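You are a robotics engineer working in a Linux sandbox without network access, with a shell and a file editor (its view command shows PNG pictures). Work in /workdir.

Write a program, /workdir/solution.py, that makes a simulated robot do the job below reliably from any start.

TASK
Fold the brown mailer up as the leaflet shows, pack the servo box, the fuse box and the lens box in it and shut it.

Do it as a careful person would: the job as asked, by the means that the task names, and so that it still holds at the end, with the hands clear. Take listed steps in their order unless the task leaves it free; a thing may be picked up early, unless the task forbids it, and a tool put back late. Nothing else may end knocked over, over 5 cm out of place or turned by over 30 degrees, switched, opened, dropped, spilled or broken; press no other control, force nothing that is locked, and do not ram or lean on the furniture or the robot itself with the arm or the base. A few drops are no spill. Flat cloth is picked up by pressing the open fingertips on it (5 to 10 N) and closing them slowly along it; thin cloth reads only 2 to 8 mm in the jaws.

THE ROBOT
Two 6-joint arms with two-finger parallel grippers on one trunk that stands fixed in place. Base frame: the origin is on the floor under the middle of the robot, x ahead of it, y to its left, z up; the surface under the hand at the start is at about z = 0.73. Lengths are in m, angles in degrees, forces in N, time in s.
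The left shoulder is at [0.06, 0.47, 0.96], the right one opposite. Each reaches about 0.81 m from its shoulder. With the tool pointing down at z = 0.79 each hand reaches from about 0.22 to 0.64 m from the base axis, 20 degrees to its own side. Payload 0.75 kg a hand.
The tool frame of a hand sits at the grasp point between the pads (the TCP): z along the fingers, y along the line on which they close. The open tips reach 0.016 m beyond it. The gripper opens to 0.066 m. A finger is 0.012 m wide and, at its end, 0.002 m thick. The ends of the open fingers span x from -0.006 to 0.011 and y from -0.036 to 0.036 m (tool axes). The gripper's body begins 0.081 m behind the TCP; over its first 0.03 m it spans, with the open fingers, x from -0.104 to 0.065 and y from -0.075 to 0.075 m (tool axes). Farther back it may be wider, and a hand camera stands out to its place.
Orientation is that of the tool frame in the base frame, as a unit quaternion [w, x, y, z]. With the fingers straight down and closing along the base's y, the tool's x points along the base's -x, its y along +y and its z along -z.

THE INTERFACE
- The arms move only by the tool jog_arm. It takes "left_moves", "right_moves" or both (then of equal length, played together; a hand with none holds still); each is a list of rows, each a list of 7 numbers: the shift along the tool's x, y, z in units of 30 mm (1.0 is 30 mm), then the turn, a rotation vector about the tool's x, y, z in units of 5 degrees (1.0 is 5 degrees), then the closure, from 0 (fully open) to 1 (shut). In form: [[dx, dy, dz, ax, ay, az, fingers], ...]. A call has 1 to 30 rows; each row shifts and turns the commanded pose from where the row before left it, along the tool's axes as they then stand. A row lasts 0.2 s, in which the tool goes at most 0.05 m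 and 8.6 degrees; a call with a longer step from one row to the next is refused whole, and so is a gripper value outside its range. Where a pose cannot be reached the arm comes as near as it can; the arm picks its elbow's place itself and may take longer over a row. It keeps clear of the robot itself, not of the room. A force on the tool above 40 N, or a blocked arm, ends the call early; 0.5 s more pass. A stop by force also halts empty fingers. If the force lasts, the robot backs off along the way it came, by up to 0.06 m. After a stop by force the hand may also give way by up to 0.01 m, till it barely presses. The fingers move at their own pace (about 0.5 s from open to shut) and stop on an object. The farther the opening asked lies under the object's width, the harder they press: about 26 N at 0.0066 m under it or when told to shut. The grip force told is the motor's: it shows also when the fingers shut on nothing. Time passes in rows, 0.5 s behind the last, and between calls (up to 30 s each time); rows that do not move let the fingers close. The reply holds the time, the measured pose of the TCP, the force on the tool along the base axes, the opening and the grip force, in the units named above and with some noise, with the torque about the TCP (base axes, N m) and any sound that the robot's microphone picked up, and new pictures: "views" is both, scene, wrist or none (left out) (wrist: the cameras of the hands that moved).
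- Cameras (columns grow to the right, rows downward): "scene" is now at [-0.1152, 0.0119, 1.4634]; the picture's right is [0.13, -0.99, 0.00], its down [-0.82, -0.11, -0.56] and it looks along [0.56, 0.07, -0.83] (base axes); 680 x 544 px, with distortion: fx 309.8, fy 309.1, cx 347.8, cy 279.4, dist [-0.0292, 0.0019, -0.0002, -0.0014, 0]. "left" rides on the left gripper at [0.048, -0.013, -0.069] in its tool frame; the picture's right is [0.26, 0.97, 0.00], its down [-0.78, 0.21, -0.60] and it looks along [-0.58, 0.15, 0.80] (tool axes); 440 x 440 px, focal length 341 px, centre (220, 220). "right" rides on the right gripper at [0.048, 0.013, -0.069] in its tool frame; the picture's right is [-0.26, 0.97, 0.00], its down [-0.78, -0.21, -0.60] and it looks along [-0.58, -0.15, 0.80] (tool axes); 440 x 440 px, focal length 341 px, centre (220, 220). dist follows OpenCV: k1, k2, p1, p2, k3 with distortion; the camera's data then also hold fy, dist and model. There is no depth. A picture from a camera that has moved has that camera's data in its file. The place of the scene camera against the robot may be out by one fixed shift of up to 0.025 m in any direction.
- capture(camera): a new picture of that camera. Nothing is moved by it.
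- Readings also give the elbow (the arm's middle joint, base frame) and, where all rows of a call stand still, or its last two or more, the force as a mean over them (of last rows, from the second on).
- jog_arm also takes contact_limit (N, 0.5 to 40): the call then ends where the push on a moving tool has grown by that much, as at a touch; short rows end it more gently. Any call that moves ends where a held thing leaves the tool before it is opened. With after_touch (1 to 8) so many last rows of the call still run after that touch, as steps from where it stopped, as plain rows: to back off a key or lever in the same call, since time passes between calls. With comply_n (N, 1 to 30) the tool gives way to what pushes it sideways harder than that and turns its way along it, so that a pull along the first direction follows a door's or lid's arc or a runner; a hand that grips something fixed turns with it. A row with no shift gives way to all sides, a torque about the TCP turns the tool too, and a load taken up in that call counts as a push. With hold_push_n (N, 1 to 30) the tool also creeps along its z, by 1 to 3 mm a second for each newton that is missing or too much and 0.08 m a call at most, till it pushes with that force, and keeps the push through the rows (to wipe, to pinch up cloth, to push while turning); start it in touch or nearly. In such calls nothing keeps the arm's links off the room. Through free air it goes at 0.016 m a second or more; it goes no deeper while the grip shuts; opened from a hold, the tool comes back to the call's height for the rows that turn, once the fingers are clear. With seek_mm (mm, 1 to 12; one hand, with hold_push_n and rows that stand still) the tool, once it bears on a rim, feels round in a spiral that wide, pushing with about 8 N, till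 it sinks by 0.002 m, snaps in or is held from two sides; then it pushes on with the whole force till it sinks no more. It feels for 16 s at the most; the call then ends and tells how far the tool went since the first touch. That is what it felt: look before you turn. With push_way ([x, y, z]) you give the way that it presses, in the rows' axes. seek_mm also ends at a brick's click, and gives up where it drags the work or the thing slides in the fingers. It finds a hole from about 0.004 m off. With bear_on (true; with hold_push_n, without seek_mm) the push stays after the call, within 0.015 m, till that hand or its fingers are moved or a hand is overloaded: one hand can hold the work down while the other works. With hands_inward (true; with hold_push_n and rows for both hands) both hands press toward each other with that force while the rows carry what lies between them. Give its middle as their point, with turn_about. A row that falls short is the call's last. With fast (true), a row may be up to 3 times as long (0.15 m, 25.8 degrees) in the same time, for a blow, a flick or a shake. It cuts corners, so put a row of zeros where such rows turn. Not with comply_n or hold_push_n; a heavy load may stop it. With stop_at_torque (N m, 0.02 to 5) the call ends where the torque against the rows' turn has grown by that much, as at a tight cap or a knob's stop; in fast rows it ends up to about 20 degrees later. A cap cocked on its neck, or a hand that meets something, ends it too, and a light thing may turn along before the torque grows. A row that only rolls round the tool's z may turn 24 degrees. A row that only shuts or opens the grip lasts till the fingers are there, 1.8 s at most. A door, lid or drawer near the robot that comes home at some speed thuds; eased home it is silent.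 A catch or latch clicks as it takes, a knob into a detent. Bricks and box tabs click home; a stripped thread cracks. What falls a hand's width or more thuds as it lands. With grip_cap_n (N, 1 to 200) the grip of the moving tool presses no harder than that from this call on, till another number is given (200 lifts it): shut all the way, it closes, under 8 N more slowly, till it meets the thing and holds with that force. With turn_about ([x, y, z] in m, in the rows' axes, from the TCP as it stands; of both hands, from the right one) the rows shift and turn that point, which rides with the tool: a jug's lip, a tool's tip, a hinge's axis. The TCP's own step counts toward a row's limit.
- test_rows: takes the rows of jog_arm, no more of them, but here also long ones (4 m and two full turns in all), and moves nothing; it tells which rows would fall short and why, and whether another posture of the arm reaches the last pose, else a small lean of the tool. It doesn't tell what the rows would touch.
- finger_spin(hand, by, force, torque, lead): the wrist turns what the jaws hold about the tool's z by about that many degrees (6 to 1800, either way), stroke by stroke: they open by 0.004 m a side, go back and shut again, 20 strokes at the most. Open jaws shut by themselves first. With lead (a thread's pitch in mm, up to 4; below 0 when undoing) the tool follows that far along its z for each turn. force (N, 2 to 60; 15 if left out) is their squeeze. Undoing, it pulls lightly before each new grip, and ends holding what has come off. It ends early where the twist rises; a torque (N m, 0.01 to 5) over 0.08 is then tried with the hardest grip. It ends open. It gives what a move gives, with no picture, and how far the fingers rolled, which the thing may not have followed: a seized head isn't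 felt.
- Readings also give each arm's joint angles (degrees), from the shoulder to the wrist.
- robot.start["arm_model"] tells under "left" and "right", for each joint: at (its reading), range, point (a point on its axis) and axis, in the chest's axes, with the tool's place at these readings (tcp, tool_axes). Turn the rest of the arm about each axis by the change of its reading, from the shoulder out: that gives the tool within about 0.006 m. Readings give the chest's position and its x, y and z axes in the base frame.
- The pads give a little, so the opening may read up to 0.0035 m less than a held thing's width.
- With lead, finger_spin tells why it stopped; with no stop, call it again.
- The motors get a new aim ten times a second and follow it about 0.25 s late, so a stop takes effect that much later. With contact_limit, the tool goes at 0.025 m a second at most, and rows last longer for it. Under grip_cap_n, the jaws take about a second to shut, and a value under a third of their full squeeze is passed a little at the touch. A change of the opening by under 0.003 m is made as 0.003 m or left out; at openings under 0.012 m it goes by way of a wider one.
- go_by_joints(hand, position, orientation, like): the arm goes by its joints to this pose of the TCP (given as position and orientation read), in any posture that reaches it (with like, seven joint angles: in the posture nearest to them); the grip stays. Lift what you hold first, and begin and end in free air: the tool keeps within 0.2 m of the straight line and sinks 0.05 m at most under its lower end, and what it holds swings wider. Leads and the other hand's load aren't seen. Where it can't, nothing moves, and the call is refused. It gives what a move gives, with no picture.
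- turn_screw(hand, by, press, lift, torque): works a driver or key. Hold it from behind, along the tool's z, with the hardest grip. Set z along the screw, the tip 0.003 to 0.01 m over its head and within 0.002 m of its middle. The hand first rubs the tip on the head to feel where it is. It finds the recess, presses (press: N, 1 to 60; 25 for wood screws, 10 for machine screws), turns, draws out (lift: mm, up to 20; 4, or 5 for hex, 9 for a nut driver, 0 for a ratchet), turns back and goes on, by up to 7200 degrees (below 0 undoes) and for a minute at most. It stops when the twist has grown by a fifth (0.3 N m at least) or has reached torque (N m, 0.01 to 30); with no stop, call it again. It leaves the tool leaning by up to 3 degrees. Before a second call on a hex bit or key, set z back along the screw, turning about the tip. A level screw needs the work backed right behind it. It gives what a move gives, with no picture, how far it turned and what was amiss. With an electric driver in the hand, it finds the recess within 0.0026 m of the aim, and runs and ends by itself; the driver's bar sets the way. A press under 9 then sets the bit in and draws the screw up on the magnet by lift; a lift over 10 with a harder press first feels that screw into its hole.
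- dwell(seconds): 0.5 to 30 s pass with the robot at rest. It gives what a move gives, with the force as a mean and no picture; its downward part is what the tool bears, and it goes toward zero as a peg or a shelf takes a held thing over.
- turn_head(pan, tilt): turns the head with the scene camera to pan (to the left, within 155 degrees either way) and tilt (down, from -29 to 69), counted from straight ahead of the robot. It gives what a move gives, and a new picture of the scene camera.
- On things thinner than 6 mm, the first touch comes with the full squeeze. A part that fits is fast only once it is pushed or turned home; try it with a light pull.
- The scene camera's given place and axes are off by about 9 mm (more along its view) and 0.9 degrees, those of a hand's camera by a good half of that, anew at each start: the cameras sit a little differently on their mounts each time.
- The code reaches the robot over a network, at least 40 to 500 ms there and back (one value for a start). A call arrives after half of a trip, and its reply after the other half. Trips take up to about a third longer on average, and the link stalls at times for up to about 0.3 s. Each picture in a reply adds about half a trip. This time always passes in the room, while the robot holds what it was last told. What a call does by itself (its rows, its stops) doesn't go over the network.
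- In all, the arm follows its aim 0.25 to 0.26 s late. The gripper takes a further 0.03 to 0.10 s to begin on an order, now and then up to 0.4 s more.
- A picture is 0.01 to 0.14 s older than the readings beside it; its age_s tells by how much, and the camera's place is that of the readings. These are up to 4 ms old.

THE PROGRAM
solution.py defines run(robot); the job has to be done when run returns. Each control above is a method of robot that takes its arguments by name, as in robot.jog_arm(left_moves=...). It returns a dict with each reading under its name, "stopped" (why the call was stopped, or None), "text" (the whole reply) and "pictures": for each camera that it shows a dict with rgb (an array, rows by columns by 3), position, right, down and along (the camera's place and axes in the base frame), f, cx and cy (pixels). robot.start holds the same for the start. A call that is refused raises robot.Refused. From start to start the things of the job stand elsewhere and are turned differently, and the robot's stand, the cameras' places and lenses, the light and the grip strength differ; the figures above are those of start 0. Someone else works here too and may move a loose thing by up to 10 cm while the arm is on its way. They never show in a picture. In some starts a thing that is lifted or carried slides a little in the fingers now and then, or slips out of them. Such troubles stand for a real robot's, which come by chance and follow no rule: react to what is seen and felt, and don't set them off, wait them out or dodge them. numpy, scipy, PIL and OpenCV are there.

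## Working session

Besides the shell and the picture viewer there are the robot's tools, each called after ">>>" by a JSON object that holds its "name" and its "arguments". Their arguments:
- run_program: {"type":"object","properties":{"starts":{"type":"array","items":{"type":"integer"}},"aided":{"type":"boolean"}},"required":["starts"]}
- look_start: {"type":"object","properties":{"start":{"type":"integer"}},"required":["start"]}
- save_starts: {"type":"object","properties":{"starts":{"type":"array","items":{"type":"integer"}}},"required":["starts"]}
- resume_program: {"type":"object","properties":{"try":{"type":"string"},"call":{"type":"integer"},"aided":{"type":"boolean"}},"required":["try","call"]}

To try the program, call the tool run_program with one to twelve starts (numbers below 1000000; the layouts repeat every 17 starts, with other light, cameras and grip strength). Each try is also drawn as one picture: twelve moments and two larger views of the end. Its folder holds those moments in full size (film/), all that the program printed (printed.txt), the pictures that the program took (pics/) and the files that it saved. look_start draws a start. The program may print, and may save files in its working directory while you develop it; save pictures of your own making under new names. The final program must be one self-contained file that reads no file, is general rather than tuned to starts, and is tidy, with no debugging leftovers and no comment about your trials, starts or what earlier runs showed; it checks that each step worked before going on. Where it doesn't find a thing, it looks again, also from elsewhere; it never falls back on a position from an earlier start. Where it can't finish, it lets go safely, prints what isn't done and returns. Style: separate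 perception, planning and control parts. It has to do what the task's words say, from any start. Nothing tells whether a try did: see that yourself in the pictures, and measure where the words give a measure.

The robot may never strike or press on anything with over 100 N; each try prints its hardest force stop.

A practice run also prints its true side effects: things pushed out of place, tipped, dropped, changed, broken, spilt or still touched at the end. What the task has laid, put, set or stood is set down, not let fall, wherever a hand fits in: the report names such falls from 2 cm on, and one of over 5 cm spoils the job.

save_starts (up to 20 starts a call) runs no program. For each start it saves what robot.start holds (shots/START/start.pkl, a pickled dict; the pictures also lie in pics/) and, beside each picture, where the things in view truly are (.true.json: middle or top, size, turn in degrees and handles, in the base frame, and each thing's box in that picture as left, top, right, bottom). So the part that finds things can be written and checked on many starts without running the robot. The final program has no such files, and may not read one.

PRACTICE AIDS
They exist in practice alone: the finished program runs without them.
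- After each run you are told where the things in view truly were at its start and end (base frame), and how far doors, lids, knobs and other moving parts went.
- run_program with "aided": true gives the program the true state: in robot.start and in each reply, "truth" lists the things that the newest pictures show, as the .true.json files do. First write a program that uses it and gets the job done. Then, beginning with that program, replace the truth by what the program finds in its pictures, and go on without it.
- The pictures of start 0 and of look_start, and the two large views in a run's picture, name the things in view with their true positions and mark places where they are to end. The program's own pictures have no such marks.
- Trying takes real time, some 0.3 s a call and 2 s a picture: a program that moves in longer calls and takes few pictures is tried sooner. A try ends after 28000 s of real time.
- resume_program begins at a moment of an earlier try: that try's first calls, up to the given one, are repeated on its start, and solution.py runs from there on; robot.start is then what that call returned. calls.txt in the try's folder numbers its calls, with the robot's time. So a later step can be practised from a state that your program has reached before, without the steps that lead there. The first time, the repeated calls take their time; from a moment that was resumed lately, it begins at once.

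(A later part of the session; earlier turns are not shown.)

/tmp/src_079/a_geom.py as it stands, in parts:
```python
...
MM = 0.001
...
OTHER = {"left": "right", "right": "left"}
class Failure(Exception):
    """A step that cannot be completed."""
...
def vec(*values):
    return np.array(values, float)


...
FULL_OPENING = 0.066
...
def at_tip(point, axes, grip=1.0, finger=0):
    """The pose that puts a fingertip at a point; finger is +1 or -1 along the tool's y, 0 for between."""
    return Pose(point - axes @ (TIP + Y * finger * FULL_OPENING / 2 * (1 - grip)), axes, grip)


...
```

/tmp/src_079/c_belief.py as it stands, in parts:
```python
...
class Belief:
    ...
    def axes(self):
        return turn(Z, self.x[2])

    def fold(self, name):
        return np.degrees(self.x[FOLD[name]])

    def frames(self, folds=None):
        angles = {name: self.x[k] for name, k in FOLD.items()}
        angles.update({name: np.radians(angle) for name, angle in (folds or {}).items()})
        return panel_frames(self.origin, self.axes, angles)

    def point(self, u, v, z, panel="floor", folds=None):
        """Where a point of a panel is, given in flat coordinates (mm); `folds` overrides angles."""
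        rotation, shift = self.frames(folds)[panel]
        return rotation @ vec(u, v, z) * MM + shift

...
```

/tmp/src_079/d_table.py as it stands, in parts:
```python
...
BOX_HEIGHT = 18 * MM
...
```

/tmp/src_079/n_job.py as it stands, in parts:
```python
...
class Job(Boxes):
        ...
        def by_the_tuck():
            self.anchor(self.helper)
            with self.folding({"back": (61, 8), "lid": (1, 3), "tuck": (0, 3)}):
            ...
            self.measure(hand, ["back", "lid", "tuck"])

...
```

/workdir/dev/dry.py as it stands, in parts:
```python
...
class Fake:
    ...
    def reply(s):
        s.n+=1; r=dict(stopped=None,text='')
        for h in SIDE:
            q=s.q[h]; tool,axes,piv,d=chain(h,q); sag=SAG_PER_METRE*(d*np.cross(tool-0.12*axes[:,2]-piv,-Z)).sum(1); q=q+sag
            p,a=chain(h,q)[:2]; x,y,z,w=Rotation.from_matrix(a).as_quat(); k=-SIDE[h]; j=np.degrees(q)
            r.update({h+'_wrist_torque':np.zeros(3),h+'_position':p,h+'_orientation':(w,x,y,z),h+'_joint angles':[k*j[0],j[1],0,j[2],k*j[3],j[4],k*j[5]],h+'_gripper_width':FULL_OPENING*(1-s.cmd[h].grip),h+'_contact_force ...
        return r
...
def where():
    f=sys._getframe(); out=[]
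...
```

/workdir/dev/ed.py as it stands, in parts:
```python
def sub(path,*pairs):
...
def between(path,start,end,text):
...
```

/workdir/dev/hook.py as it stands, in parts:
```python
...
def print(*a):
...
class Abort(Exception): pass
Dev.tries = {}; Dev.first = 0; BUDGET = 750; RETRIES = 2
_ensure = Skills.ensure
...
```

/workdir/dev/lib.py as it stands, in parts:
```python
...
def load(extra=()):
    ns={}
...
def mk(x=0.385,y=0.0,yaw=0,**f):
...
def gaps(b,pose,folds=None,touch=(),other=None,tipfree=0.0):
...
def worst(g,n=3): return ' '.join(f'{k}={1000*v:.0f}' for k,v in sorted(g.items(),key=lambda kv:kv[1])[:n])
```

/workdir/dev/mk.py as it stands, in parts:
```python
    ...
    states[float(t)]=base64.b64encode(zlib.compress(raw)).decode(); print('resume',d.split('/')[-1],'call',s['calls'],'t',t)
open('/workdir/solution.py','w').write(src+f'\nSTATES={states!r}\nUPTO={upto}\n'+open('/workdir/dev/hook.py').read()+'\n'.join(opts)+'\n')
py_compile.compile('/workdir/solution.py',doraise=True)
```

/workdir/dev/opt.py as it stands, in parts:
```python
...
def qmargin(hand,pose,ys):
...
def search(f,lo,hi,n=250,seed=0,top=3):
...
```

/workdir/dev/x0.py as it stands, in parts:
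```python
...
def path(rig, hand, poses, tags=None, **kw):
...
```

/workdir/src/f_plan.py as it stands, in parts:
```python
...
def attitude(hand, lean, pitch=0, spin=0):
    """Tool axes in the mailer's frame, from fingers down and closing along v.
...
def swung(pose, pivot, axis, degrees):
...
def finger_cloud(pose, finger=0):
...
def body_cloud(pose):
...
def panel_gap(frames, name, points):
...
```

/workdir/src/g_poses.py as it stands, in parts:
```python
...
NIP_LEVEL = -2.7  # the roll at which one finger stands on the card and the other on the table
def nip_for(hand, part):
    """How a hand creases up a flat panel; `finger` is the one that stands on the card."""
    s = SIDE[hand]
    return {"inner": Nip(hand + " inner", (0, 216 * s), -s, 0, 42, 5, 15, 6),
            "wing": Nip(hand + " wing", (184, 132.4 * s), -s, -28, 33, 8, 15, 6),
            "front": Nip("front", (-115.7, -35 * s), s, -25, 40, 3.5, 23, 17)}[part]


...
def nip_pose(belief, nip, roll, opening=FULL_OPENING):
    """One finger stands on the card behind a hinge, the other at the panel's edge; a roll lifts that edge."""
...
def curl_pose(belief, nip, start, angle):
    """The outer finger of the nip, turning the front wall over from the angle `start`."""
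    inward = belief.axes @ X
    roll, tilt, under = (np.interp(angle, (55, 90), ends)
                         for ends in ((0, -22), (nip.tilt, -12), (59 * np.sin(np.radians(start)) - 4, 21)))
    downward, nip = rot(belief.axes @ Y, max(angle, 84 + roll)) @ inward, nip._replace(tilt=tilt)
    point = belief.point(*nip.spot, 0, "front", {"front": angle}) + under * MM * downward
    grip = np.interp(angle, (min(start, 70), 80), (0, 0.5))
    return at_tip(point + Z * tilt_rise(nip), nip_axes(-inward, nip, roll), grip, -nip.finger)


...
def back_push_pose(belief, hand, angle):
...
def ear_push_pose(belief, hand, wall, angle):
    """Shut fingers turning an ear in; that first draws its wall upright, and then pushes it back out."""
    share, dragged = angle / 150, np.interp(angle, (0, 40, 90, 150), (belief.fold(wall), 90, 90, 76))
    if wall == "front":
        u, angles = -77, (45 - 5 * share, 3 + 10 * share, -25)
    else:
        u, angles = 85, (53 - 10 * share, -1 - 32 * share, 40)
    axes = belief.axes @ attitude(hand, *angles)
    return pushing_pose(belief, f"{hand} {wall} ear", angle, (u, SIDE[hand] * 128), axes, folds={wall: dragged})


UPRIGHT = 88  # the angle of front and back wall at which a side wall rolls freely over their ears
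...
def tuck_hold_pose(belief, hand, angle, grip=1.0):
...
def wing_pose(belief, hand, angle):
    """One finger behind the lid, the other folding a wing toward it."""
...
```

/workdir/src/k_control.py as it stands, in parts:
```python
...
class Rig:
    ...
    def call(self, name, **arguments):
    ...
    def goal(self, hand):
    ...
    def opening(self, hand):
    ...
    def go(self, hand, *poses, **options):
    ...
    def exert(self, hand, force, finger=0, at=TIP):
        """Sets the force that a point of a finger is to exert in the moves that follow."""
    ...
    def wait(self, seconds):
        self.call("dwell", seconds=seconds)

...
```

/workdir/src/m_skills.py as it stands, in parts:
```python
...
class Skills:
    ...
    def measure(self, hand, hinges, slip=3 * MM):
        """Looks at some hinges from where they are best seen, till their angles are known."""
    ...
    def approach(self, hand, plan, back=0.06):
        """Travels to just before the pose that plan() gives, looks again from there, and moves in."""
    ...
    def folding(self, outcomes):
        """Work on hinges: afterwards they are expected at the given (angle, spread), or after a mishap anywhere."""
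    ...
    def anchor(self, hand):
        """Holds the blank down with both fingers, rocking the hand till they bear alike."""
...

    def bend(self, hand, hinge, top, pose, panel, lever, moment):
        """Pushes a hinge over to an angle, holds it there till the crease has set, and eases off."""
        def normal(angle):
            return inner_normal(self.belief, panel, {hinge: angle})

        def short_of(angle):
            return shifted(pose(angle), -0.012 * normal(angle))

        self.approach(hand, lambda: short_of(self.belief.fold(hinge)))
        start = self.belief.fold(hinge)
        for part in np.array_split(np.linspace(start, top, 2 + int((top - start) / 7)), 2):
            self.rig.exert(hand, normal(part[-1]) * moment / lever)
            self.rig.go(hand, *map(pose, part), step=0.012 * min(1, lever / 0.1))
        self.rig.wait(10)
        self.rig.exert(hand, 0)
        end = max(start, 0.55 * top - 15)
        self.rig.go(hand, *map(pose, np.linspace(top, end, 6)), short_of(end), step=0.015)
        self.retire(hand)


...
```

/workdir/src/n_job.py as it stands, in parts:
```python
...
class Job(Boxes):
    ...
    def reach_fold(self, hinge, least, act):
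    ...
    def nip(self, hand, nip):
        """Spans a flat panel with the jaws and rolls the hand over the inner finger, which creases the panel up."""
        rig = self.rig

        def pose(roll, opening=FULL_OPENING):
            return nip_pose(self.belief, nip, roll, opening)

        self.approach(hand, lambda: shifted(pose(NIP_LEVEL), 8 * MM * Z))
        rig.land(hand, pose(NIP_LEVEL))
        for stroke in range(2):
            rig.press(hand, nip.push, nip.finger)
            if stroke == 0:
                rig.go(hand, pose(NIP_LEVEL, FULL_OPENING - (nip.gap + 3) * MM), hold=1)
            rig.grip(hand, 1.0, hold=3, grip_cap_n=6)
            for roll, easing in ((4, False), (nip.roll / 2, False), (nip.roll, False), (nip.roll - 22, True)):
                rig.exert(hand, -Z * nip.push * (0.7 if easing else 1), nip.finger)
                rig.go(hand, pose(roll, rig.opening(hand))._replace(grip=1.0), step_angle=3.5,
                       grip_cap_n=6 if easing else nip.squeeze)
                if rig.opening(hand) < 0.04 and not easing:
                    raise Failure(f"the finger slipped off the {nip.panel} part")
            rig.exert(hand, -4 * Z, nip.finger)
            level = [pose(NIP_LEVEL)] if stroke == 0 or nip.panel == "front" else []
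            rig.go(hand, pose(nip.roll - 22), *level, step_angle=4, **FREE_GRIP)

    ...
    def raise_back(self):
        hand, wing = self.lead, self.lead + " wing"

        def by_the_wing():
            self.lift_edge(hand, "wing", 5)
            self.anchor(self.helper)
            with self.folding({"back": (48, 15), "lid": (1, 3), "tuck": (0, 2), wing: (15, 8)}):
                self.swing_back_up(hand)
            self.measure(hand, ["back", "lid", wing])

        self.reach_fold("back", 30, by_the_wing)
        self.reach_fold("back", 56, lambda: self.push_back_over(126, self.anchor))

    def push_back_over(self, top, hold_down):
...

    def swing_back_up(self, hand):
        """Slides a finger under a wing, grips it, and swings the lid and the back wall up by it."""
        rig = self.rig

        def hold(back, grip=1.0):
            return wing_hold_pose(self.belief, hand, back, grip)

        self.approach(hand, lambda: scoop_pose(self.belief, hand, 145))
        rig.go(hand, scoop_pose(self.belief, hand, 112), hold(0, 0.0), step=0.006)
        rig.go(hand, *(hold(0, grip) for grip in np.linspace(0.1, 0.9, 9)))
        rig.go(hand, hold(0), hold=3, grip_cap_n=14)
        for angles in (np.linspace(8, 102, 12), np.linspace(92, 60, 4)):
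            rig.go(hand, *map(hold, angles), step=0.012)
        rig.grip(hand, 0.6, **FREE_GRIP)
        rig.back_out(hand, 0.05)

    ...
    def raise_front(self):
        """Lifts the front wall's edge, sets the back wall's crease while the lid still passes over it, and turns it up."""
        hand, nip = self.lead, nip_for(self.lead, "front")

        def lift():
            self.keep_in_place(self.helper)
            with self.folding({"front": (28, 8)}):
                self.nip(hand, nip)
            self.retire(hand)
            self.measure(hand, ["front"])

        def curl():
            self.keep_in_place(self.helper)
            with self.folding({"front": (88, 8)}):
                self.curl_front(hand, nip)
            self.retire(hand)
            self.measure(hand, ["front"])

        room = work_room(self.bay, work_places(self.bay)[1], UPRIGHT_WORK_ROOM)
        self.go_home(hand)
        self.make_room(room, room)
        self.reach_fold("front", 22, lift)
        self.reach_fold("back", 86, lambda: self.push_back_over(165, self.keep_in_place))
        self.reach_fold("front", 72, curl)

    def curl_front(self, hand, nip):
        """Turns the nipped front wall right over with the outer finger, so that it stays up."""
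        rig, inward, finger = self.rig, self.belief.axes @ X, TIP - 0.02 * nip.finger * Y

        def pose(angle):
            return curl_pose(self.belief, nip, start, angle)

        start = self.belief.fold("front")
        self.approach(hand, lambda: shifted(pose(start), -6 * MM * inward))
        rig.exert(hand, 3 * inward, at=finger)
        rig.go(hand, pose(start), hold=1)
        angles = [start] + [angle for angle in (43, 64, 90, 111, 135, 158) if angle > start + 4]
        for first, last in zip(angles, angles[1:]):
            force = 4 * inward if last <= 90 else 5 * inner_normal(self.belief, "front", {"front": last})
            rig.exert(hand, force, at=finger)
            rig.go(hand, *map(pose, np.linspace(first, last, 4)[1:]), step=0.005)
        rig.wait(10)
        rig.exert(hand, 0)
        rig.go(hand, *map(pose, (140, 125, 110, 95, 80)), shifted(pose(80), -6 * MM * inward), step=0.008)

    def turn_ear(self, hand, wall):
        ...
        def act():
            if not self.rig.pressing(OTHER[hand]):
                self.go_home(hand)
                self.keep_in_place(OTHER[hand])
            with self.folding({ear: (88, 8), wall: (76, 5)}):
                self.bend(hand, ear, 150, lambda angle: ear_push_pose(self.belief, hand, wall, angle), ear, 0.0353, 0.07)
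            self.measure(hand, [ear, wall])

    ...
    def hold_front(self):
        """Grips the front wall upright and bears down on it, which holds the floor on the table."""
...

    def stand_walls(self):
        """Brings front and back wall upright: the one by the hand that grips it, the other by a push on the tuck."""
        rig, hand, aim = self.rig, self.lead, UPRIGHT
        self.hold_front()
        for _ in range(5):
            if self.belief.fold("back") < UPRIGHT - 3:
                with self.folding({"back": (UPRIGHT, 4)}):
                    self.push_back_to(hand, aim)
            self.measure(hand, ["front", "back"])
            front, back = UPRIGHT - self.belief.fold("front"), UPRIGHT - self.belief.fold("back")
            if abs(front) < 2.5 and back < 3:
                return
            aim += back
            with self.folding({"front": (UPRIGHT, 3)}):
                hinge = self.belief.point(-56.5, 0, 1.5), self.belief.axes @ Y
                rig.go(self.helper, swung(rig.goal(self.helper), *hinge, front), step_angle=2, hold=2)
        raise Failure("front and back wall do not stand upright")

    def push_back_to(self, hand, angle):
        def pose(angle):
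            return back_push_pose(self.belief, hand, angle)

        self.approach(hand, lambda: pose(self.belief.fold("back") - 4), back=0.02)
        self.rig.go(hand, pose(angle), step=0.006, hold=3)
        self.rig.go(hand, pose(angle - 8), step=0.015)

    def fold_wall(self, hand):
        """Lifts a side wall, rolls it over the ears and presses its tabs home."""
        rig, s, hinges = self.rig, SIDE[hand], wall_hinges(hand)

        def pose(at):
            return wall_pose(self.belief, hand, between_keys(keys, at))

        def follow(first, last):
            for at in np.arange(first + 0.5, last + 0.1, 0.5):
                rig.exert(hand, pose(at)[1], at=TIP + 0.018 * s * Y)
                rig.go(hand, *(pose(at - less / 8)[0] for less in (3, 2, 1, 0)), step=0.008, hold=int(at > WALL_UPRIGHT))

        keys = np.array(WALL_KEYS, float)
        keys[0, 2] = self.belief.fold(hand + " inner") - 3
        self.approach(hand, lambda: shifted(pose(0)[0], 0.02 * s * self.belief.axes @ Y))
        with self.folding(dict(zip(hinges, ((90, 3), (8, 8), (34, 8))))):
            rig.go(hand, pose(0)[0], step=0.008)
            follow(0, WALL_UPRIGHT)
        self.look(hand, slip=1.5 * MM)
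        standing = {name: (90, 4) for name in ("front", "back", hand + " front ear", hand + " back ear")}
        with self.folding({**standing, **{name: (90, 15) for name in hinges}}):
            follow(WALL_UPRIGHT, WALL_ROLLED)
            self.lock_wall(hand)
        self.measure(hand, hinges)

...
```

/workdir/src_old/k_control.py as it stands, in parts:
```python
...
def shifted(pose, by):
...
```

```bash
cd /workdir; dev/L 080 356 420 250 | grep -vE 'approach|travel|let_go|LOOK|anchor' | sed -E 's/(li|ri|lw)=[0-9]+ ?//g' | cut -c1-130; dev/L 081 275 420 250 | grep -vE 'approach|travel|let_go|anchor|tow' | sed -E 's/(li|ri|lw)=[0-9]+ ?//g' | cut -c1-150
```

```text
#362 lift/nip/land l:-87,-36,3 e-2,1,-1 F-4,6,4 w65.9/0 | M384,15,0 b=62 
#363 lift/nip/press l:-88,-34,1 e-3,3,-3 F1,-1,9 w66.0/0 | M384,15,0 b=62 
#364 lift/nip/press l:-89,-33,1 e-4,3,-3 F3,-4,22 w66.0/0 | M384,15,0 b=62 
#365 lift/nip l:-87,-31,1 e-4,3,-3 F4,-8,16 w60.8/2 | M384,15,0 b=62 
#366 lift/nip/grip l:-86,-31,1 e-3,4,-3 F3,-7,18 w58.8/6 | M384,15,0 b=62 
#367 lift/nip l:-87,-30,4 e-4,4,-4 F-4,5,23 w56.0/15 | M384,15,0 f=6 b=62 
#368 lift/nip l:-72,-30,7 e7,5,-9 F3,-5,13 w27.0/2 | M384,15,0 b=62 
While trying to fold the front part: the finger slipped off the front part.
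== 377 t=875 fold the front part M384,16,1 
#390 lift/nip/land l:-85,-37,4 e-0,0,0 F-4,7,3 w65.9/0 | M384,16,1 b=62 
#391 lift/nip/press l:-88,-35,1 e-3,1,-3 F2,-3,10 w66.0/0 | M384,16,1 b=62 
#392 lift/nip/press l:-89,-35,0 e-3,2,-4 F6,-11,20 w66.0/0 | M384,16,1 b=62 
#393 lift/nip l:-88,-32,1 e-4,2,-4 F6,-13,14 w60.8/2 | M384,16,1 b=62 
#394 lift/nip/grip l:-87,-30,1 e-4,5,-4 F6,-12,16 w57.5/4 | M384,16,1 b=62 
#395 lift/nip l:-88,-30,4 e-5,5,-3 F-4,6,24 w54.9/16 | M384,16,1 f=6 b=62 
#396 lift/nip l:-85,-30,12 e-6,5,-3 F-7,8,27 w54.9/15 | M384,16,1 f=21 b=62 
#397 lift/nip l:-68,-23,2 e6,11,-22 F-1,2,12 w0.0/20 | M384,17,1 b=62 
While trying to fold the front part: the finger slipped off the front part.
== 406 t=942 fold the front part M384,17,1 
RESULT STOPPED in raise the front wall: fold the front part t=942 cpu=10 M384,17,1 
#290 lift/nip/land l:-86,-36,5 e-1,2,1 F-4,7,3 w66.0/0 | M374,-2,1 b=70 
#291 lift/nip/press l:-86,-36,4 e-1,2,0 F4,-5,10 w65.6/0 | M374,-2,1 b=70 
#292 lift/nip/press l:-86,-35,4 e-2,3,0 F4,-7,20 w66.0/0 | M374,-2,1 b=70 
#293 lift/nip l:-88,-29,4 e-5,6,0 F5,-10,12 w60.6/2 | M374,-2,1 b=70 
#294 lift/nip/grip l:-88,-28,4 e-5,7,0 F4,-12,12 w57.2/5 | M374,-2,1 b=70 
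#295 lift/nip l:-88,-27,8 e-6,7,0 F-6,9,27 w55.2/16 | M374,-2,1 f=7 b=70 
#296 lift/nip l:-85,-27,15 e-6,7,-1 F-9,13,31 w55.2/16 | M374,-2,1 f=22 b=70 
#297 lift/nip l:-82,-29,23 e-8,5,-1 F3,-5,-1 w57.6/3 | M374,-2,1 f=13 b=70 !! stopped in row 6 (left hand): the force on the tool passed its limit at 
While trying to fold the front part: a move was cut short (stopped in row 6 (left hand): the force on the tool passed its limit at 40 N (the readings 
#306 LOOK   0.6s dP5.7,-1.7,0.3 ~1(18)! 
== 306 t=598 fold the front part M375,-2,0 
#319 lift/nip/land l:-85,-36,5 e-1,0,1 F-5,7,4 w66.0/0 | M375,-2,0 f=13 b=70 
#320 lift/nip/press l:-85,-35,4 e-1,1,0 F0,-2,11 w66.0/0 | M375,-2,0 f=13 b=70 
#321 lift/nip/press l:-86,-33,4 e-1,2,0 F4,-7,20 w66.0/0 | M375,-2,0 f=13 b=70 
#322 lift/nip l:-84,-32,4 e-1,3,0 F4,-8,17 w61.6/5 | M375,-2,0 f=13 b=70 
#323 lift/nip/grip l:-84,-32,4 e-1,3,0 F3,-8,20 w61.4/4 | M375,-2,0 f=14 b=70 
#324 lift/nip l:-86,-31,8 e-2,3,-0 F-0,-0,23 w55.6/16 | M375,-2,0 f=21 b=70 
#325 lift/nip l:-84,-31,15 e-5,3,-1 F-6,8,26 w54.0/17 | M375,-2,0 f=36 b=70 
#326 lift/nip l:-78,-31,22 e-5,3,-2 F-11,14,31 w53.6/14 | M375,-2,0 f=55 b=70 
#327 lift/nip l:-84,-32,14 e-6,3,-0 F2,-4,11 w53.6/7 | M375,-2,1 f=35 b=70 
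#328 lift/nip l:-91,-33,4 e-4,2,0 F2,-4,1 w65.4/0 | M375,-2,0 f=24 b=70 
#329 lift/nip/press l:-91,-33,4 e-4,2,0 F0,0,14 w65.6/0 | M375,-2,0 f=24 b=70 
#330 lift/nip/press l:-91,-33,4 e-5,2,0 F1,-3,22 w66.0/1 | M375,-2,0 f=24 b=70 
#331 lift/nip/grip l:-84,-29,4 e2,5,0 F5,-4,24 w51.2/7 | M375,-2,0 f=24 b=70 
#332 lift/nip l:-83,-30,8 e-4,5,0 F-5,8,29 w50.2/16 | M375,-2,0 f=32 b=70 
#333 lift/nip l:-81,-29,14 e-4,5,-1 F-7,12,30 w49.4/15 | M375,-2,0 f=47 b=70 
#334 lift/nip l:-76,-29,21 e-4,5,-2 F-12,19,32 w49.0/16 | M375,-2,0 f=66 b=70 
#335 lift/nip l:-81,-30,14 e-5,5,-0 F2,-2,12 w49.2/6 | M375,-2,1 f=45 b=70 
#336 lift/nip l:-90,-33,4 e-3,2,0 F4,-5,0 w65.8/0 | M375,-2,1 f=32 b=70 
#337 lift/retire l:-88,-10,79 e1,-0,0 F4,-6,-4 w66.0/0 | M375,-2,1 f=32 b=70 
#340 LOOK lift/measure left 1.8s dP4.5,0.4,-0.2 
== 340 t=655 fold the back part M375,-2,1 f=32 b=70 
#345 push_back_over/bend l:-23,54,164 e-4,-2,1 F7,-5,-2 w0.0/27 | M375,-2,1 f=32 b=116 l=3 
#346 push_back_over/bend l:-114,56,49 e1,1,1 F3,-1,3 w0.0/25 | M375,-2,1 f=32 b=139 l=38 rbe=-5 
#347 push_back_over/bend/wait | M375,-2,1 f=32 b=140 l=38 rbe=-7 
#348 push_back_over/bend l:142,57,163 e0,2,-0 F-10,5,-0 w0.0/26 | M375,-2,1 f=32 b=84 l=20 
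#349 push_back_over/bend/retire l:143,99,226 e1,2,0 F10,-5,-1 w0.0/26 | M375,-2,1 f=32 b=84 l=20 
#352 LOOK push_back_over/measure left 1.6s dP6.3,-0.3,0.1 
== 352 t=697 fold the back part M375,-2,1 f=32 b=84 l=20 
#357 push_back_over/bend l:-74,55,123 e-2,-0,-0 F1,-1,3 w0.0/26 | M375,-2,1 f=32 b=123 l=24 
#358 push_back_over/bend l:-118,53,14 e2,-2,3 F-1,4,7 w0.0/26 | M375,-2,1 f=7 b=140 l=53 rbe=-6 
#359 push_back_over/bend/wait | M375,-2,1 f=6 b=140 l=53 rbe=-7 
#360 push_back_over/bend l:55,56,182 e0,1,-0 F-7,4,0 w0.0/25 | M375,-2,1 b=86 l=30 
#361 push_back_over/bend/retire l:55,98,246 e0,1,1 F7,-4,-1 w0.0/27 | M375,-2,1 f=16 b=86 l=30 
#364 LOOK push_back_over/measure left 2.3s dP7.2,0.3,0.1 ~5 
== 364 t=738 fold the front part M375,-2,1 f=16 b=86 l=30 
RESULT STOPPED in raise the front wall: fold the front part t=738 cpu=19 M375,-2,1 f=16 b=86 l=30 
```

```bash
cd /workdir; ls runs/081_start4/film runs/081_start4/pics | head -60 | tr '\n' ' '; python3 - <<'EOF'
import pickle
L=pickle.load(open('runs/081_start4/log.pkl','rb'))
for e in L:
    if e['n'] in (344,345,346,347,348,357,358,359): print(e['n'],e['reply']['time'],e['reply']['right_position'],e['reply']['right_contact_force'],{k:v['now'] for k,v in e['truth'].items() if 'now' in v and k in e['seen'] and abs(v['now'])>0.5})
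EOF
```

```text
runs/081_start4/film: 00_0s.png 01_44s.png 02_98s.png 03_142s.png 04_210s.png 05_295s.png 06_458s.png 07_546s.png 08_604s.png 09_655s.png 10_697s.png 11_738s.png  runs/081_start4/pics: 289_right.json 289_right.png 290_scene.json 290_scene.png 293_scene.json 293_scene.png 294_left.json 294_left.png 300_scene.json 300_scene.png 301_right.json 301_right.png 313_scene.json 313_scene.png 314_left.json 314_left.png 315_right.json 315_right.png 317_scene.json 317_scene.png 318_right.json 318_right.png 328_scene.json 328_scene.png 329_left.json 329_left.png 348_scene.json 348_scene.png 350_scene.json 350_scene.png 351_right.json 351_right.png 358_scene.json 358_scene.png 359_left.json 359_left.png 382_scene.json 382_scene.png 383_left.json 383_left.png 385_scene.json 385_scene.png 386_left.json 386_left.png 395_scene.json 344 664.4 [0.3717, -0.1623, 0.7449] [-3.7, 0.1, 22.5] {'right wall top': -1.3, 'right inner wall': 17.9, 'right front ear': 1.0, 'back wall': 69.7, 'lid': 0.7, 'left lid wing': 6.0, 'front wall': 31.9}
345 669.0 [0.3717, -0.1623, 0.7449] [-1.7, -0.7, 22.3] {'right wall top': -1.3, 'right inner wall': 17.9, 'right front ear': 1.0, 'back wall': 116.4, 'lid': 3.4, 'left lid wing': 6.0}
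346 672.4 [0.3717, -0.1623, 0.7449] [-3.0, -0.7, 22.4] {'right wall top': -1.3, 'right back ear': -5.3, 'right inner wall': 17.9, 'right front ear': 1.0, 'lid': 37.8, 'left lid wing': 6.0, 'front wall': 31.9, 'tuck flap': 1.4}
347 683.0 [0.3718, -0.1623, 0.7449] [-1.2, -0.8, 22.5] {'right wall top': -1.3, 'right back ear': -6.8, 'right inner wall': 17.9, 'right front ear': 0.9, 'lid': 38.1, 'left lid wing': 6.0, 'front wall': 31.9, 'tuck flap': 1.4}
348 688.6 [0.3718, -0.1623, 0.7449] [-3.2, -0.9, 21.8] {'right wall top': -1.3, 'right back ear': -1.3, 'right inner wall': 17.9, 'left back ear': -1.3, 'right front ear': 0.9, 'back wall': 84.1, 'lid': 20.4, 'left lid wing': 6.0, 'front wall': 31.9, 'tuck flap': 1.4}
357 711.4 [0.3721, -0.1623, 0.7449] [-1.8, -0.1, 21.9] {'right wall top': -1.3, 'right back ear': -1.3, 'right inner wall': 17.9, 'right front ear': 0.9, 'lid': 23.8, 'left lid wing': 5.9, 'front wall': 31.8, 'tuck flap': 1.4}
358 714.3 [0.3721, -0.1624, 0.7449] [-1.6, -0.5, 21.9] {'right wall top': -1.3, 'right back ear': -5.5, 'right inner wall': 17.9, 'right front ear': 0.9, 'lid': 53.3, 'left lid wing': 5.9, 'front wall': 6.6, 'tuck flap': 1.1}
359 724.9 [0.3722, -0.1624, 0.7449] [-2.5, -1.0, 22.2] {'right wall top': -1.3, 'right back ear': -7.0, 'right inner wall': 17.9, 'right front ear': 0.9, 'lid': 53.3, 'left lid wing': 5.9, 'front wall': 5.9, 'tuck flap': 1.1}
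```

View /workdir/runs/081_start4/film.png

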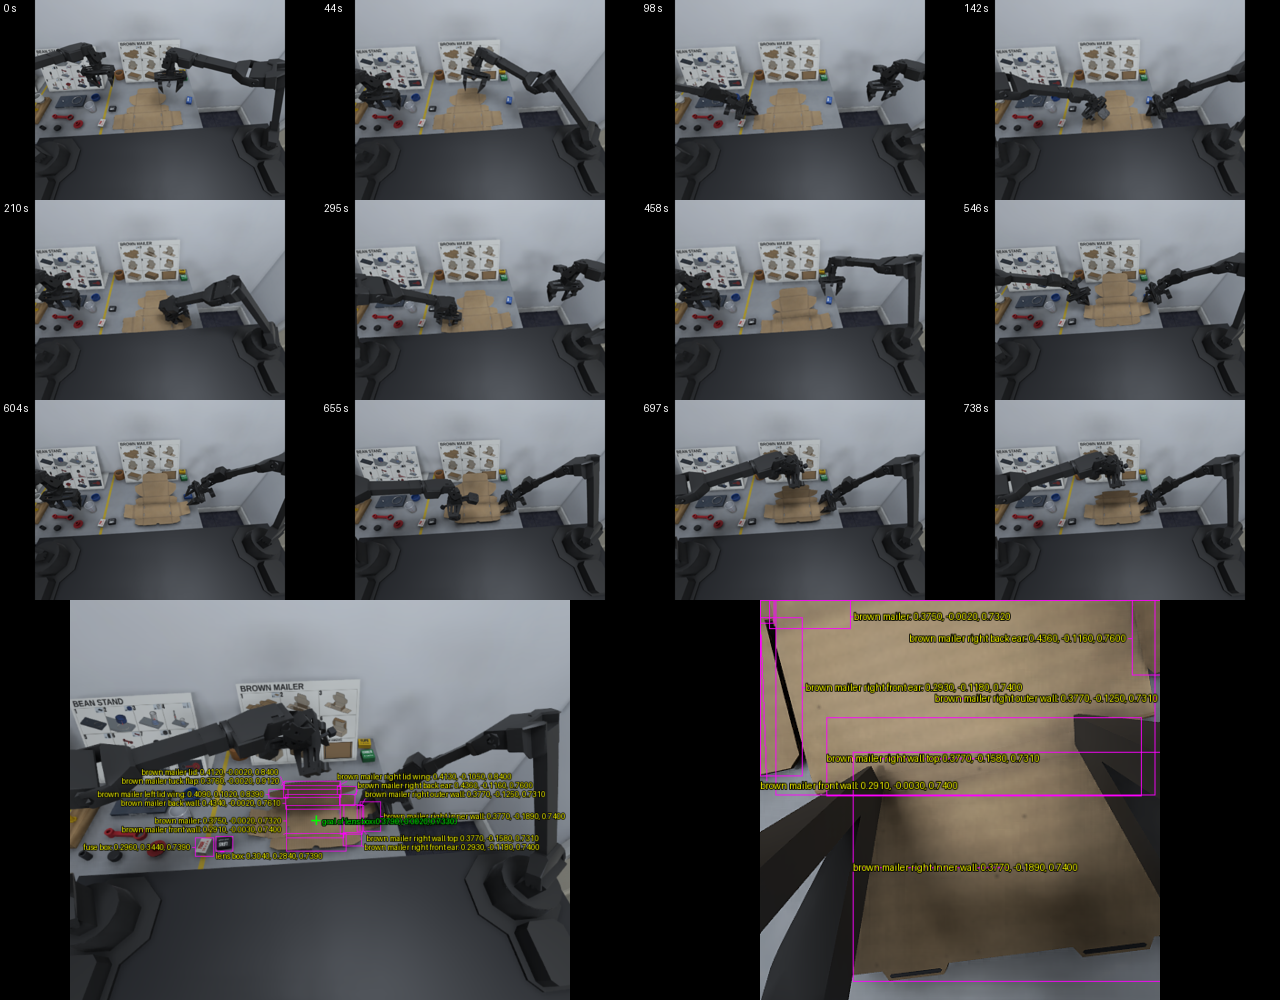

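```bash
cd /workdir; cat > /tmp/e.py <<'EOF'
import sys; sys.path.insert(0,'/workdir/dev')
from ed import *
G='g_poses.py'; J='n_job.py'; M='m_skills.py'
sub(G,'-25, 40, 3.5, 23, 17)','-25, 40, 3.5, 19, 12)','((0, -22), (nip.tilt, -12),','((0, -12), (nip.tilt, -18),','(belief.fold(wall), 90, 90, 76)','(belief.fold(wall), 90, 90, 68)')
between(J,'            for roll, easing in ((4, False)','            rig.exert(hand, -4 * Z, nip.finger)','''            rig.go(hand, *pinching(np.linspace(NIP_LEVEL, nip.roll, 7)[1:]), step_angle=8.3, hold=4 * stroke,
                   grip_cap_n=nip.squeeze)
            if stroke == 0 and rig.opening(hand) < 0.03:
                raise Failure(f"the finger slipped off the {nip.panel} part")
            rig.exert(hand, -Z * nip.push * 0.7, nip.finger)
            rig.go(hand, *pinching(nip.roll - vec(7, 15, 22)), grip_cap_n=6)
''')
sub(J,'''            return nip_pose(self.belief, nip, roll, opening)
''','''            return nip_pose(self.belief, nip, roll, opening)

        def pinching(rolls):
            return [pose(roll, rig.opening(hand))._replace(grip=1.0) for roll in rolls]
''')
between(J,'        self.reach_fold("back", 30, by_the_wing)','    def swing_back_up','''        def by_the_tuck():
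            self.anchor(self.helper)
            with self.folding({"back": (86, 6), "lid": (2, 3), "tuck": (0, 3)}):
                self.bend(hand, "back", 146, lambda angle: back_push_pose(self.belief, hand, angle), "tuck", 1.25, 60)
            self.measure(hand, ["back", "lid", "tuck"])

        self.reach_fold("back", 30, by_the_wing)
        self.reach_fold("back", 83, by_the_tuck)

''')
sub(J,'''        """Lifts the front wall's edge, sets the back wall's crease while the lid still passes over it, and turns it up."""
''','','''        self.reach_fold("back", 86, lambda: self.push_back_over(165, self.keep_in_place))
''','','{"front": (28, 8)}','{"front": (28, 8), "back": (75, 6)}','{"front": (88, 8)}','{"front": (80, 8)}','self.reach_fold("front", 72, curl)','self.reach_fold("front", 62, curl)',
'(43, 64, 90, 111, 135, 158)','(43, 64, 90, 111, 139)','(140, 125, 110, 95, 80)), shifted(pose(80)','(125, 110, 95, 80)), shifted(pose(76)','{ear: (88, 8), wall: (76, 5)}','{ear: (88, 8), wall: (66, 5)}',
'ear, 0.0353, 0.07)','ear, 2.0, 10)')
between(J,'    def stand_walls','    def fold_wall','''    def stand_walls(self):
        """Brings front and back wall upright: the one by the hand that grips it, the other by a push on the tuck."""
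        rig, hand = self.rig, self.lead

        def pose(angle):
            return back_push_pose(self.belief, hand, angle)

        self.hold_front()
        for _ in range(4):
            if self.belief.fold("back") < 83:
                self.approach(hand, lambda: pose(self.belief.fold("back") - 4), back=0.02)
                with self.folding({"back": (86, 4)}):
                    rig.go(hand, *map(pose, np.linspace(self.belief.fold("back"), 92, 4)), step=0.008, hold=5)
                    rig.go(hand, pose(80), step=0.015)
            self.measure(hand, ["front", "back"])
            short = UPRIGHT - self.belief.fold("front")
            if abs(short) < 2.5 and self.belief.fold("back") >= 83:
                return
            with self.folding({"front": (UPRIGHT, 3)}):
                hinge = self.belief.point(-56.5, 0, 1.5), self.belief.axes @ Y
                rig.go(self.helper, swung(rig.goal(self.helper), *hinge, short), step_angle=2, hold=2)
        raise Failure("front and back wall do not stand upright")

''')
sub(M,'def bend(self, hand, hinge, top, pose, panel, lever, moment):','def bend(self, hand, hinge, top, pose, panel, force, seconds):',
'''            self.rig.exert(hand, normal(part[-1]) * moment / lever)
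            self.rig.go(hand, *map(pose, part), step=0.012 * min(1, lever / 0.1))
        self.rig.wait(10)
''','''            self.rig.exert(hand, force * normal(part[-1]))
            self.rig.go(hand, *map(pose, part), step=0.012, step_angle=3)
        self.rig.wait(seconds)
''','np.linspace(start, top, 2 + int((top - start) / 7))','np.linspace(start, top, 2 + int((top - start) / 6))')
sub('k_control.py','''        self.call("dwell", seconds=seconds)''','''        for waited in range(0, seconds, 30):
            self.call("dwell", seconds=min(30, seconds - waited))''')
EOF
python3 /tmp/e.py;  dev/S 079_start0 | grep -E 'back part';  dev/S 079_start4 | grep -E 'back part'; dev/S 079_start7 | grep -E 'back part'
```

```text
== 222 t=509 fold the back part M290,15,0 li=19 ri=27
== 272 t=622 fold the back part M281,15,2 b=41 lw=6 li=19 ri=26
== 159 t=301 fold the back part M280,3,1 li=20 ri=20
== 207 t=395 fold the back part M267,7,4 b=35 lw=6 ri=18
== 202 t=423 fold the back part M292,-67,2 ri=20
== 252 t=534 fold the back part M276,-71,0 b=35 li=21 rw=5
```

```bash
cd /workdir; sed -i 's/BUDGET = 750/BUDGET = 1100/' dev/hook.py; python3 dev/mk.py 99 CHEAT=True; timeout 500 python3 dev/dry.py -q 10 8 11 2>&1 | tail -20
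```

```text
   PARK lens ('left', 0, -12) [0.312 0.39 ] -> [0.313 0.379] 0
   pack lens ('left', 1, 0) [0.313 0.379] -> [0.361 0.042] 90
While trying to fold the left wing part: no free way for the left hand.
  calls 565 sim 1341s cpu 24s
start 11 [-0.178  0.452  0.605] left
   PARK servo ('right', 0, 0) [ 0.326 -0.127] -> [ 0.488 -0.146] 0
While trying to fold the right inner part: the finger slipped off the right inner part.
While trying to fold the right inner part: the finger slipped off the right inner part.
While trying to fold the left inner part: the finger slipped off the left inner part.
While trying to fold the left inner part: the finger slipped off the left inner part.
While trying to fold the left wing part: the finger slipped off the left wing part.
While trying to fold the left wing part: the finger slipped off the left wing part.
While trying to fold the front part: the finger slipped off the front part.
While trying to fold the front part: the finger slipped off the front part.
While trying to fold the front part: the finger slipped off the front part.
   pack servo ('right', 2, 18) [ 0.488 -0.146] -> [0.386 0.035] 0
   pack fuse ('left', 1, 26) [0.284 0.432] -> [0.406 0.092] 90
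   pack lens ('left', 1, 0) [0.463 0.411] -> [0.361 0.092] 90
While trying to fold the left wing part: no free way for the left hand.
  calls 544 sim 1299s cpu 29s
```

```bash
cd /workdir; python3 - <<'EOF'
p='/workdir/dev/dry.py'; s=open(p).read()
s=s.replace("h+'_gripper_width':FULL_OPENING*(1-s.cmd[h].grip)","h+'_gripper_width':0.055 if s.cmd[h].grip==1 and 'nip' in where() else FULL_OPENING*(1-s.cmd[h].grip)")
open(p,'w').write(s)
EOF
cat > /tmp/w4.py <<'EOF'
import sys; sys.path.insert(0,'/workdir/dev')
from opt import *
base=dict(f=90,b=90,lbe=90,lfe=90,rbe=90,rfe=90,lo=90,lt=90,li=90,ro=90,rt=90,ri=90)
for hand,(u,v),st in (('left',(17,25),dict(t=62,rw=103,lw=3)),('left',(17,25),dict(t=62,rw=175,lw=3)),('right',(-3,-32),dict(t=62,rw=103,lw=103))):
    b=mk(0.38,0,0,**base,**st); print(hand,st)
    for uu,ang in ((u,(8,-26,180)),(u,(8,-32,180)),(u-4,(10,-30,165))):
      p=at_tip(b.point(uu,v,3)+Z*(BOX_HEIGHT+2*MM),b.axes@attitude(hand,*ang))
      print(uu,ang,*[worst(gaps(b,shifted(p,-d*p.axes[:,2]-f*X),None,['floor']),2)+' |' for d,f in ((0,0),(0.03,0),(0.055,0),(0.055,0.012),(0.09,0.02))])
EOF
python3 /tmp/w4.py
```

```text
left {'t': 62, 'rw': 103, 'lw': 3}
17 (8, -26, 180) lid=16 front=20 | tuck=15 front=28 | tuck=5 front=36 | tuck=14 front=28 | tuck=30 front=39 |
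17 (8, -32, 180) front=13 left top=20 | front=20 tuck=23 | tuck=20 front=28 | front=20 plate=28 | plate=32 front=34 |
13 (10, -30, 165) front=8 left outer=13 | front=16 tuck=20 | tuck=14 front=26 | front=19 tuck=24 | front=35 tuck=39 |
left {'t': 62, 'rw': 175, 'lw': 3}
17 (8, -26, 180) lid=16 front=20 | tuck=15 front=28 | tuck=5 front=36 | tuck=14 front=28 | tuck=30 front=39 |
17 (8, -32, 180) front=13 left top=20 | front=20 tuck=23 | tuck=20 front=28 | front=20 plate=28 | plate=32 front=34 |
13 (10, -30, 165) front=8 left outer=13 | front=16 tuck=20 | tuck=14 front=26 | front=19 tuck=24 | front=35 tuck=39 |
right {'t': 62, 'rw': 103, 'lw': 103}
-3 (8, -26, 180) right wing=-1 front=4 | right wing=2 front=14 | tuck=21 front=22 | front=14 plate=28 | tuck=39 right wing=39 |
-3 (8, -32, 180) front=-1 right wing=0 | front=7 right wing=14 | front=16 plate=21 | front=8 plate=11 | plate=31 front=38 |
-7 (10, -30, 165) front=-1 right wing=3 | front=4 right wing=16 | front=14 plate=21 | front=8 plate=11 | right wing=39 tuck=39 |
```

```bash
cd /workdir; cat > /tmp/w5.py <<'EOF'
import sys; sys.path.insert(0,'/workdir/dev')
from opt import *
base=dict(f=90,b=90,lbe=90,lfe=90,rbe=90,rfe=90,lo=90,lt=90,li=90,ro=90,rt=90,ri=90)
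hand=sys.argv[1]; o=OTHER[hand]; b=mk(0.38,0,0,**base); lo,hi=eval(sys.argv[2])
S=[{'tuck':65,hand+' wing':107,o+' wing':175},{'tuck':105}]; FR=[b.frames(f) for f in S]
b2=mk(0.38,0,0,**base,t=62); others=[wing_pose(b2,o,a) for a in (0,90,175)]+[tuck_hold_pose(b,o,a) for a in (0,105)]
T=cKDTree(np.vstack([np.vstack([body_cloud(p),finger_cloud(p)[::8]]) for p in others]))
def ev(p,detail=False):
    pose=at_tip(b.point(p[0],p[1],23),attitude(hand,*p[2:5])); g={'q':qmargin(hand,pose,(-0.07,0.02) if hand=='right' else (-0.07,0.07))+0.01}
    for k,q in enumerate((pose,shifted(pose,-0.04*pose.axes[:,2]),shifted(pose,-0.085*pose.axes[:,2]))):
        B=body_cloud(q); A=np.vstack([B,finger_cloud(q)[::6]])
        for fr in FR[:1+(k==0)]:
            for n in ('front','back','lid','tuck','left wing','right wing','left top','right top'): g[n]=min(g.get(n,1),panel_gap(fr,n,A))
        g['plate']=min(g.get('plate',1),np.hypot(np.maximum(B[:,0]-0.18,0),np.maximum(B[:,2]-0.83,0)).min()-0.008)
        if k==0: g['hand']=T.query(A[::2],distance_upper_bound=0.05)[0].min()
    if detail: return worst(g,5)
    v=np.array(list(g.values())); return -np.log(np.exp(-np.minimum(v,0.05)/0.003).sum())*0.003
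for s,p in search(ev,lo+[-10,-40,120],hi+[25,-5,200],n=150,top=2): print(hand,np.round(p),ev(p,True))
for t in sys.argv[3:]: print(t,ev(np.array(eval(t)),True))
EOF
export OMP_NUM_THREADS=1 OPENBLAS_NUM_THREADS=1; python3 /tmp/w5.py left '[15,8],[35,42]' 17,25,8,-26,180 17,15,0,-28,180 & python3 /tmp/w5.py right '[-15,-42],[27,-21]' 12,-23,0,-28,180; wait
```

```text
right [ 18. -23.  -2. -30. 177.] tuck=12 front=16 right wing=18 lid=22 right top=27
right [ 14. -28.  -3. -28. 179.] tuck=11 front=16 right wing=17 lid=23 right top=31
12,-23,0,-28,180 tuck=12 front=14 right wing=18 lid=27 right top=29
left [ 23.  10.  -1. -32. 177.] tuck=12 left wing=18 front=19 lid=22 left top=23
left [ 19.  34.  -6. -30. 182.] tuck=11 left wing=15 front=18 lid=22 q=25
17,25,8,-26,180 left wing=2 tuck=6 lid=16 front=21 q=21
17,15,0,-28,180 tuck=10 left wing=15 front=18 lid=22 q=26
```

```bash
cd /workdir && wc -l src/*.py && ls dev && ls runs | tail -12
```

```text
   165 src/a_geom.py
   119 src/b_model.py
   470 src/c_belief.py
    81 src/d_table.py
   228 src/f_plan.py
   202 src/g_poses.py
   178 src/h_layout.py
   199 src/k_control.py
   347 src/m_skills.py
   494 src/n_job.py
  2483 total
L
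S
base.py
bays.pkl
cal0.py
cal1.py
cal2.py
cal3.py
dry.py
e1.py
e2.py
ed.py
f1.py
ff.py
fitlib.py
hook.py
hook_old.py
kin.py
kin0.py
last.sh
lg.py
lib.py
lib0.py
lib1.py
maps.py
mk.py
mk.sh
mont.py
o_ear.py
opt.py
plot.py
recal.py
relook.py
s0.py
stiff.py
x0.py
x1.py
x2.py
x3.py
x4.py
x5.py
x6.py
x7.py
x8.py
x9.py
xa.py
xb.py
xc.py
xd.py
077_start6
077_start7
077_start8
078_start0
078_start4
078_start7
079_start0
079_start4
079_start7
079_start8
080_start0
081_start4
```

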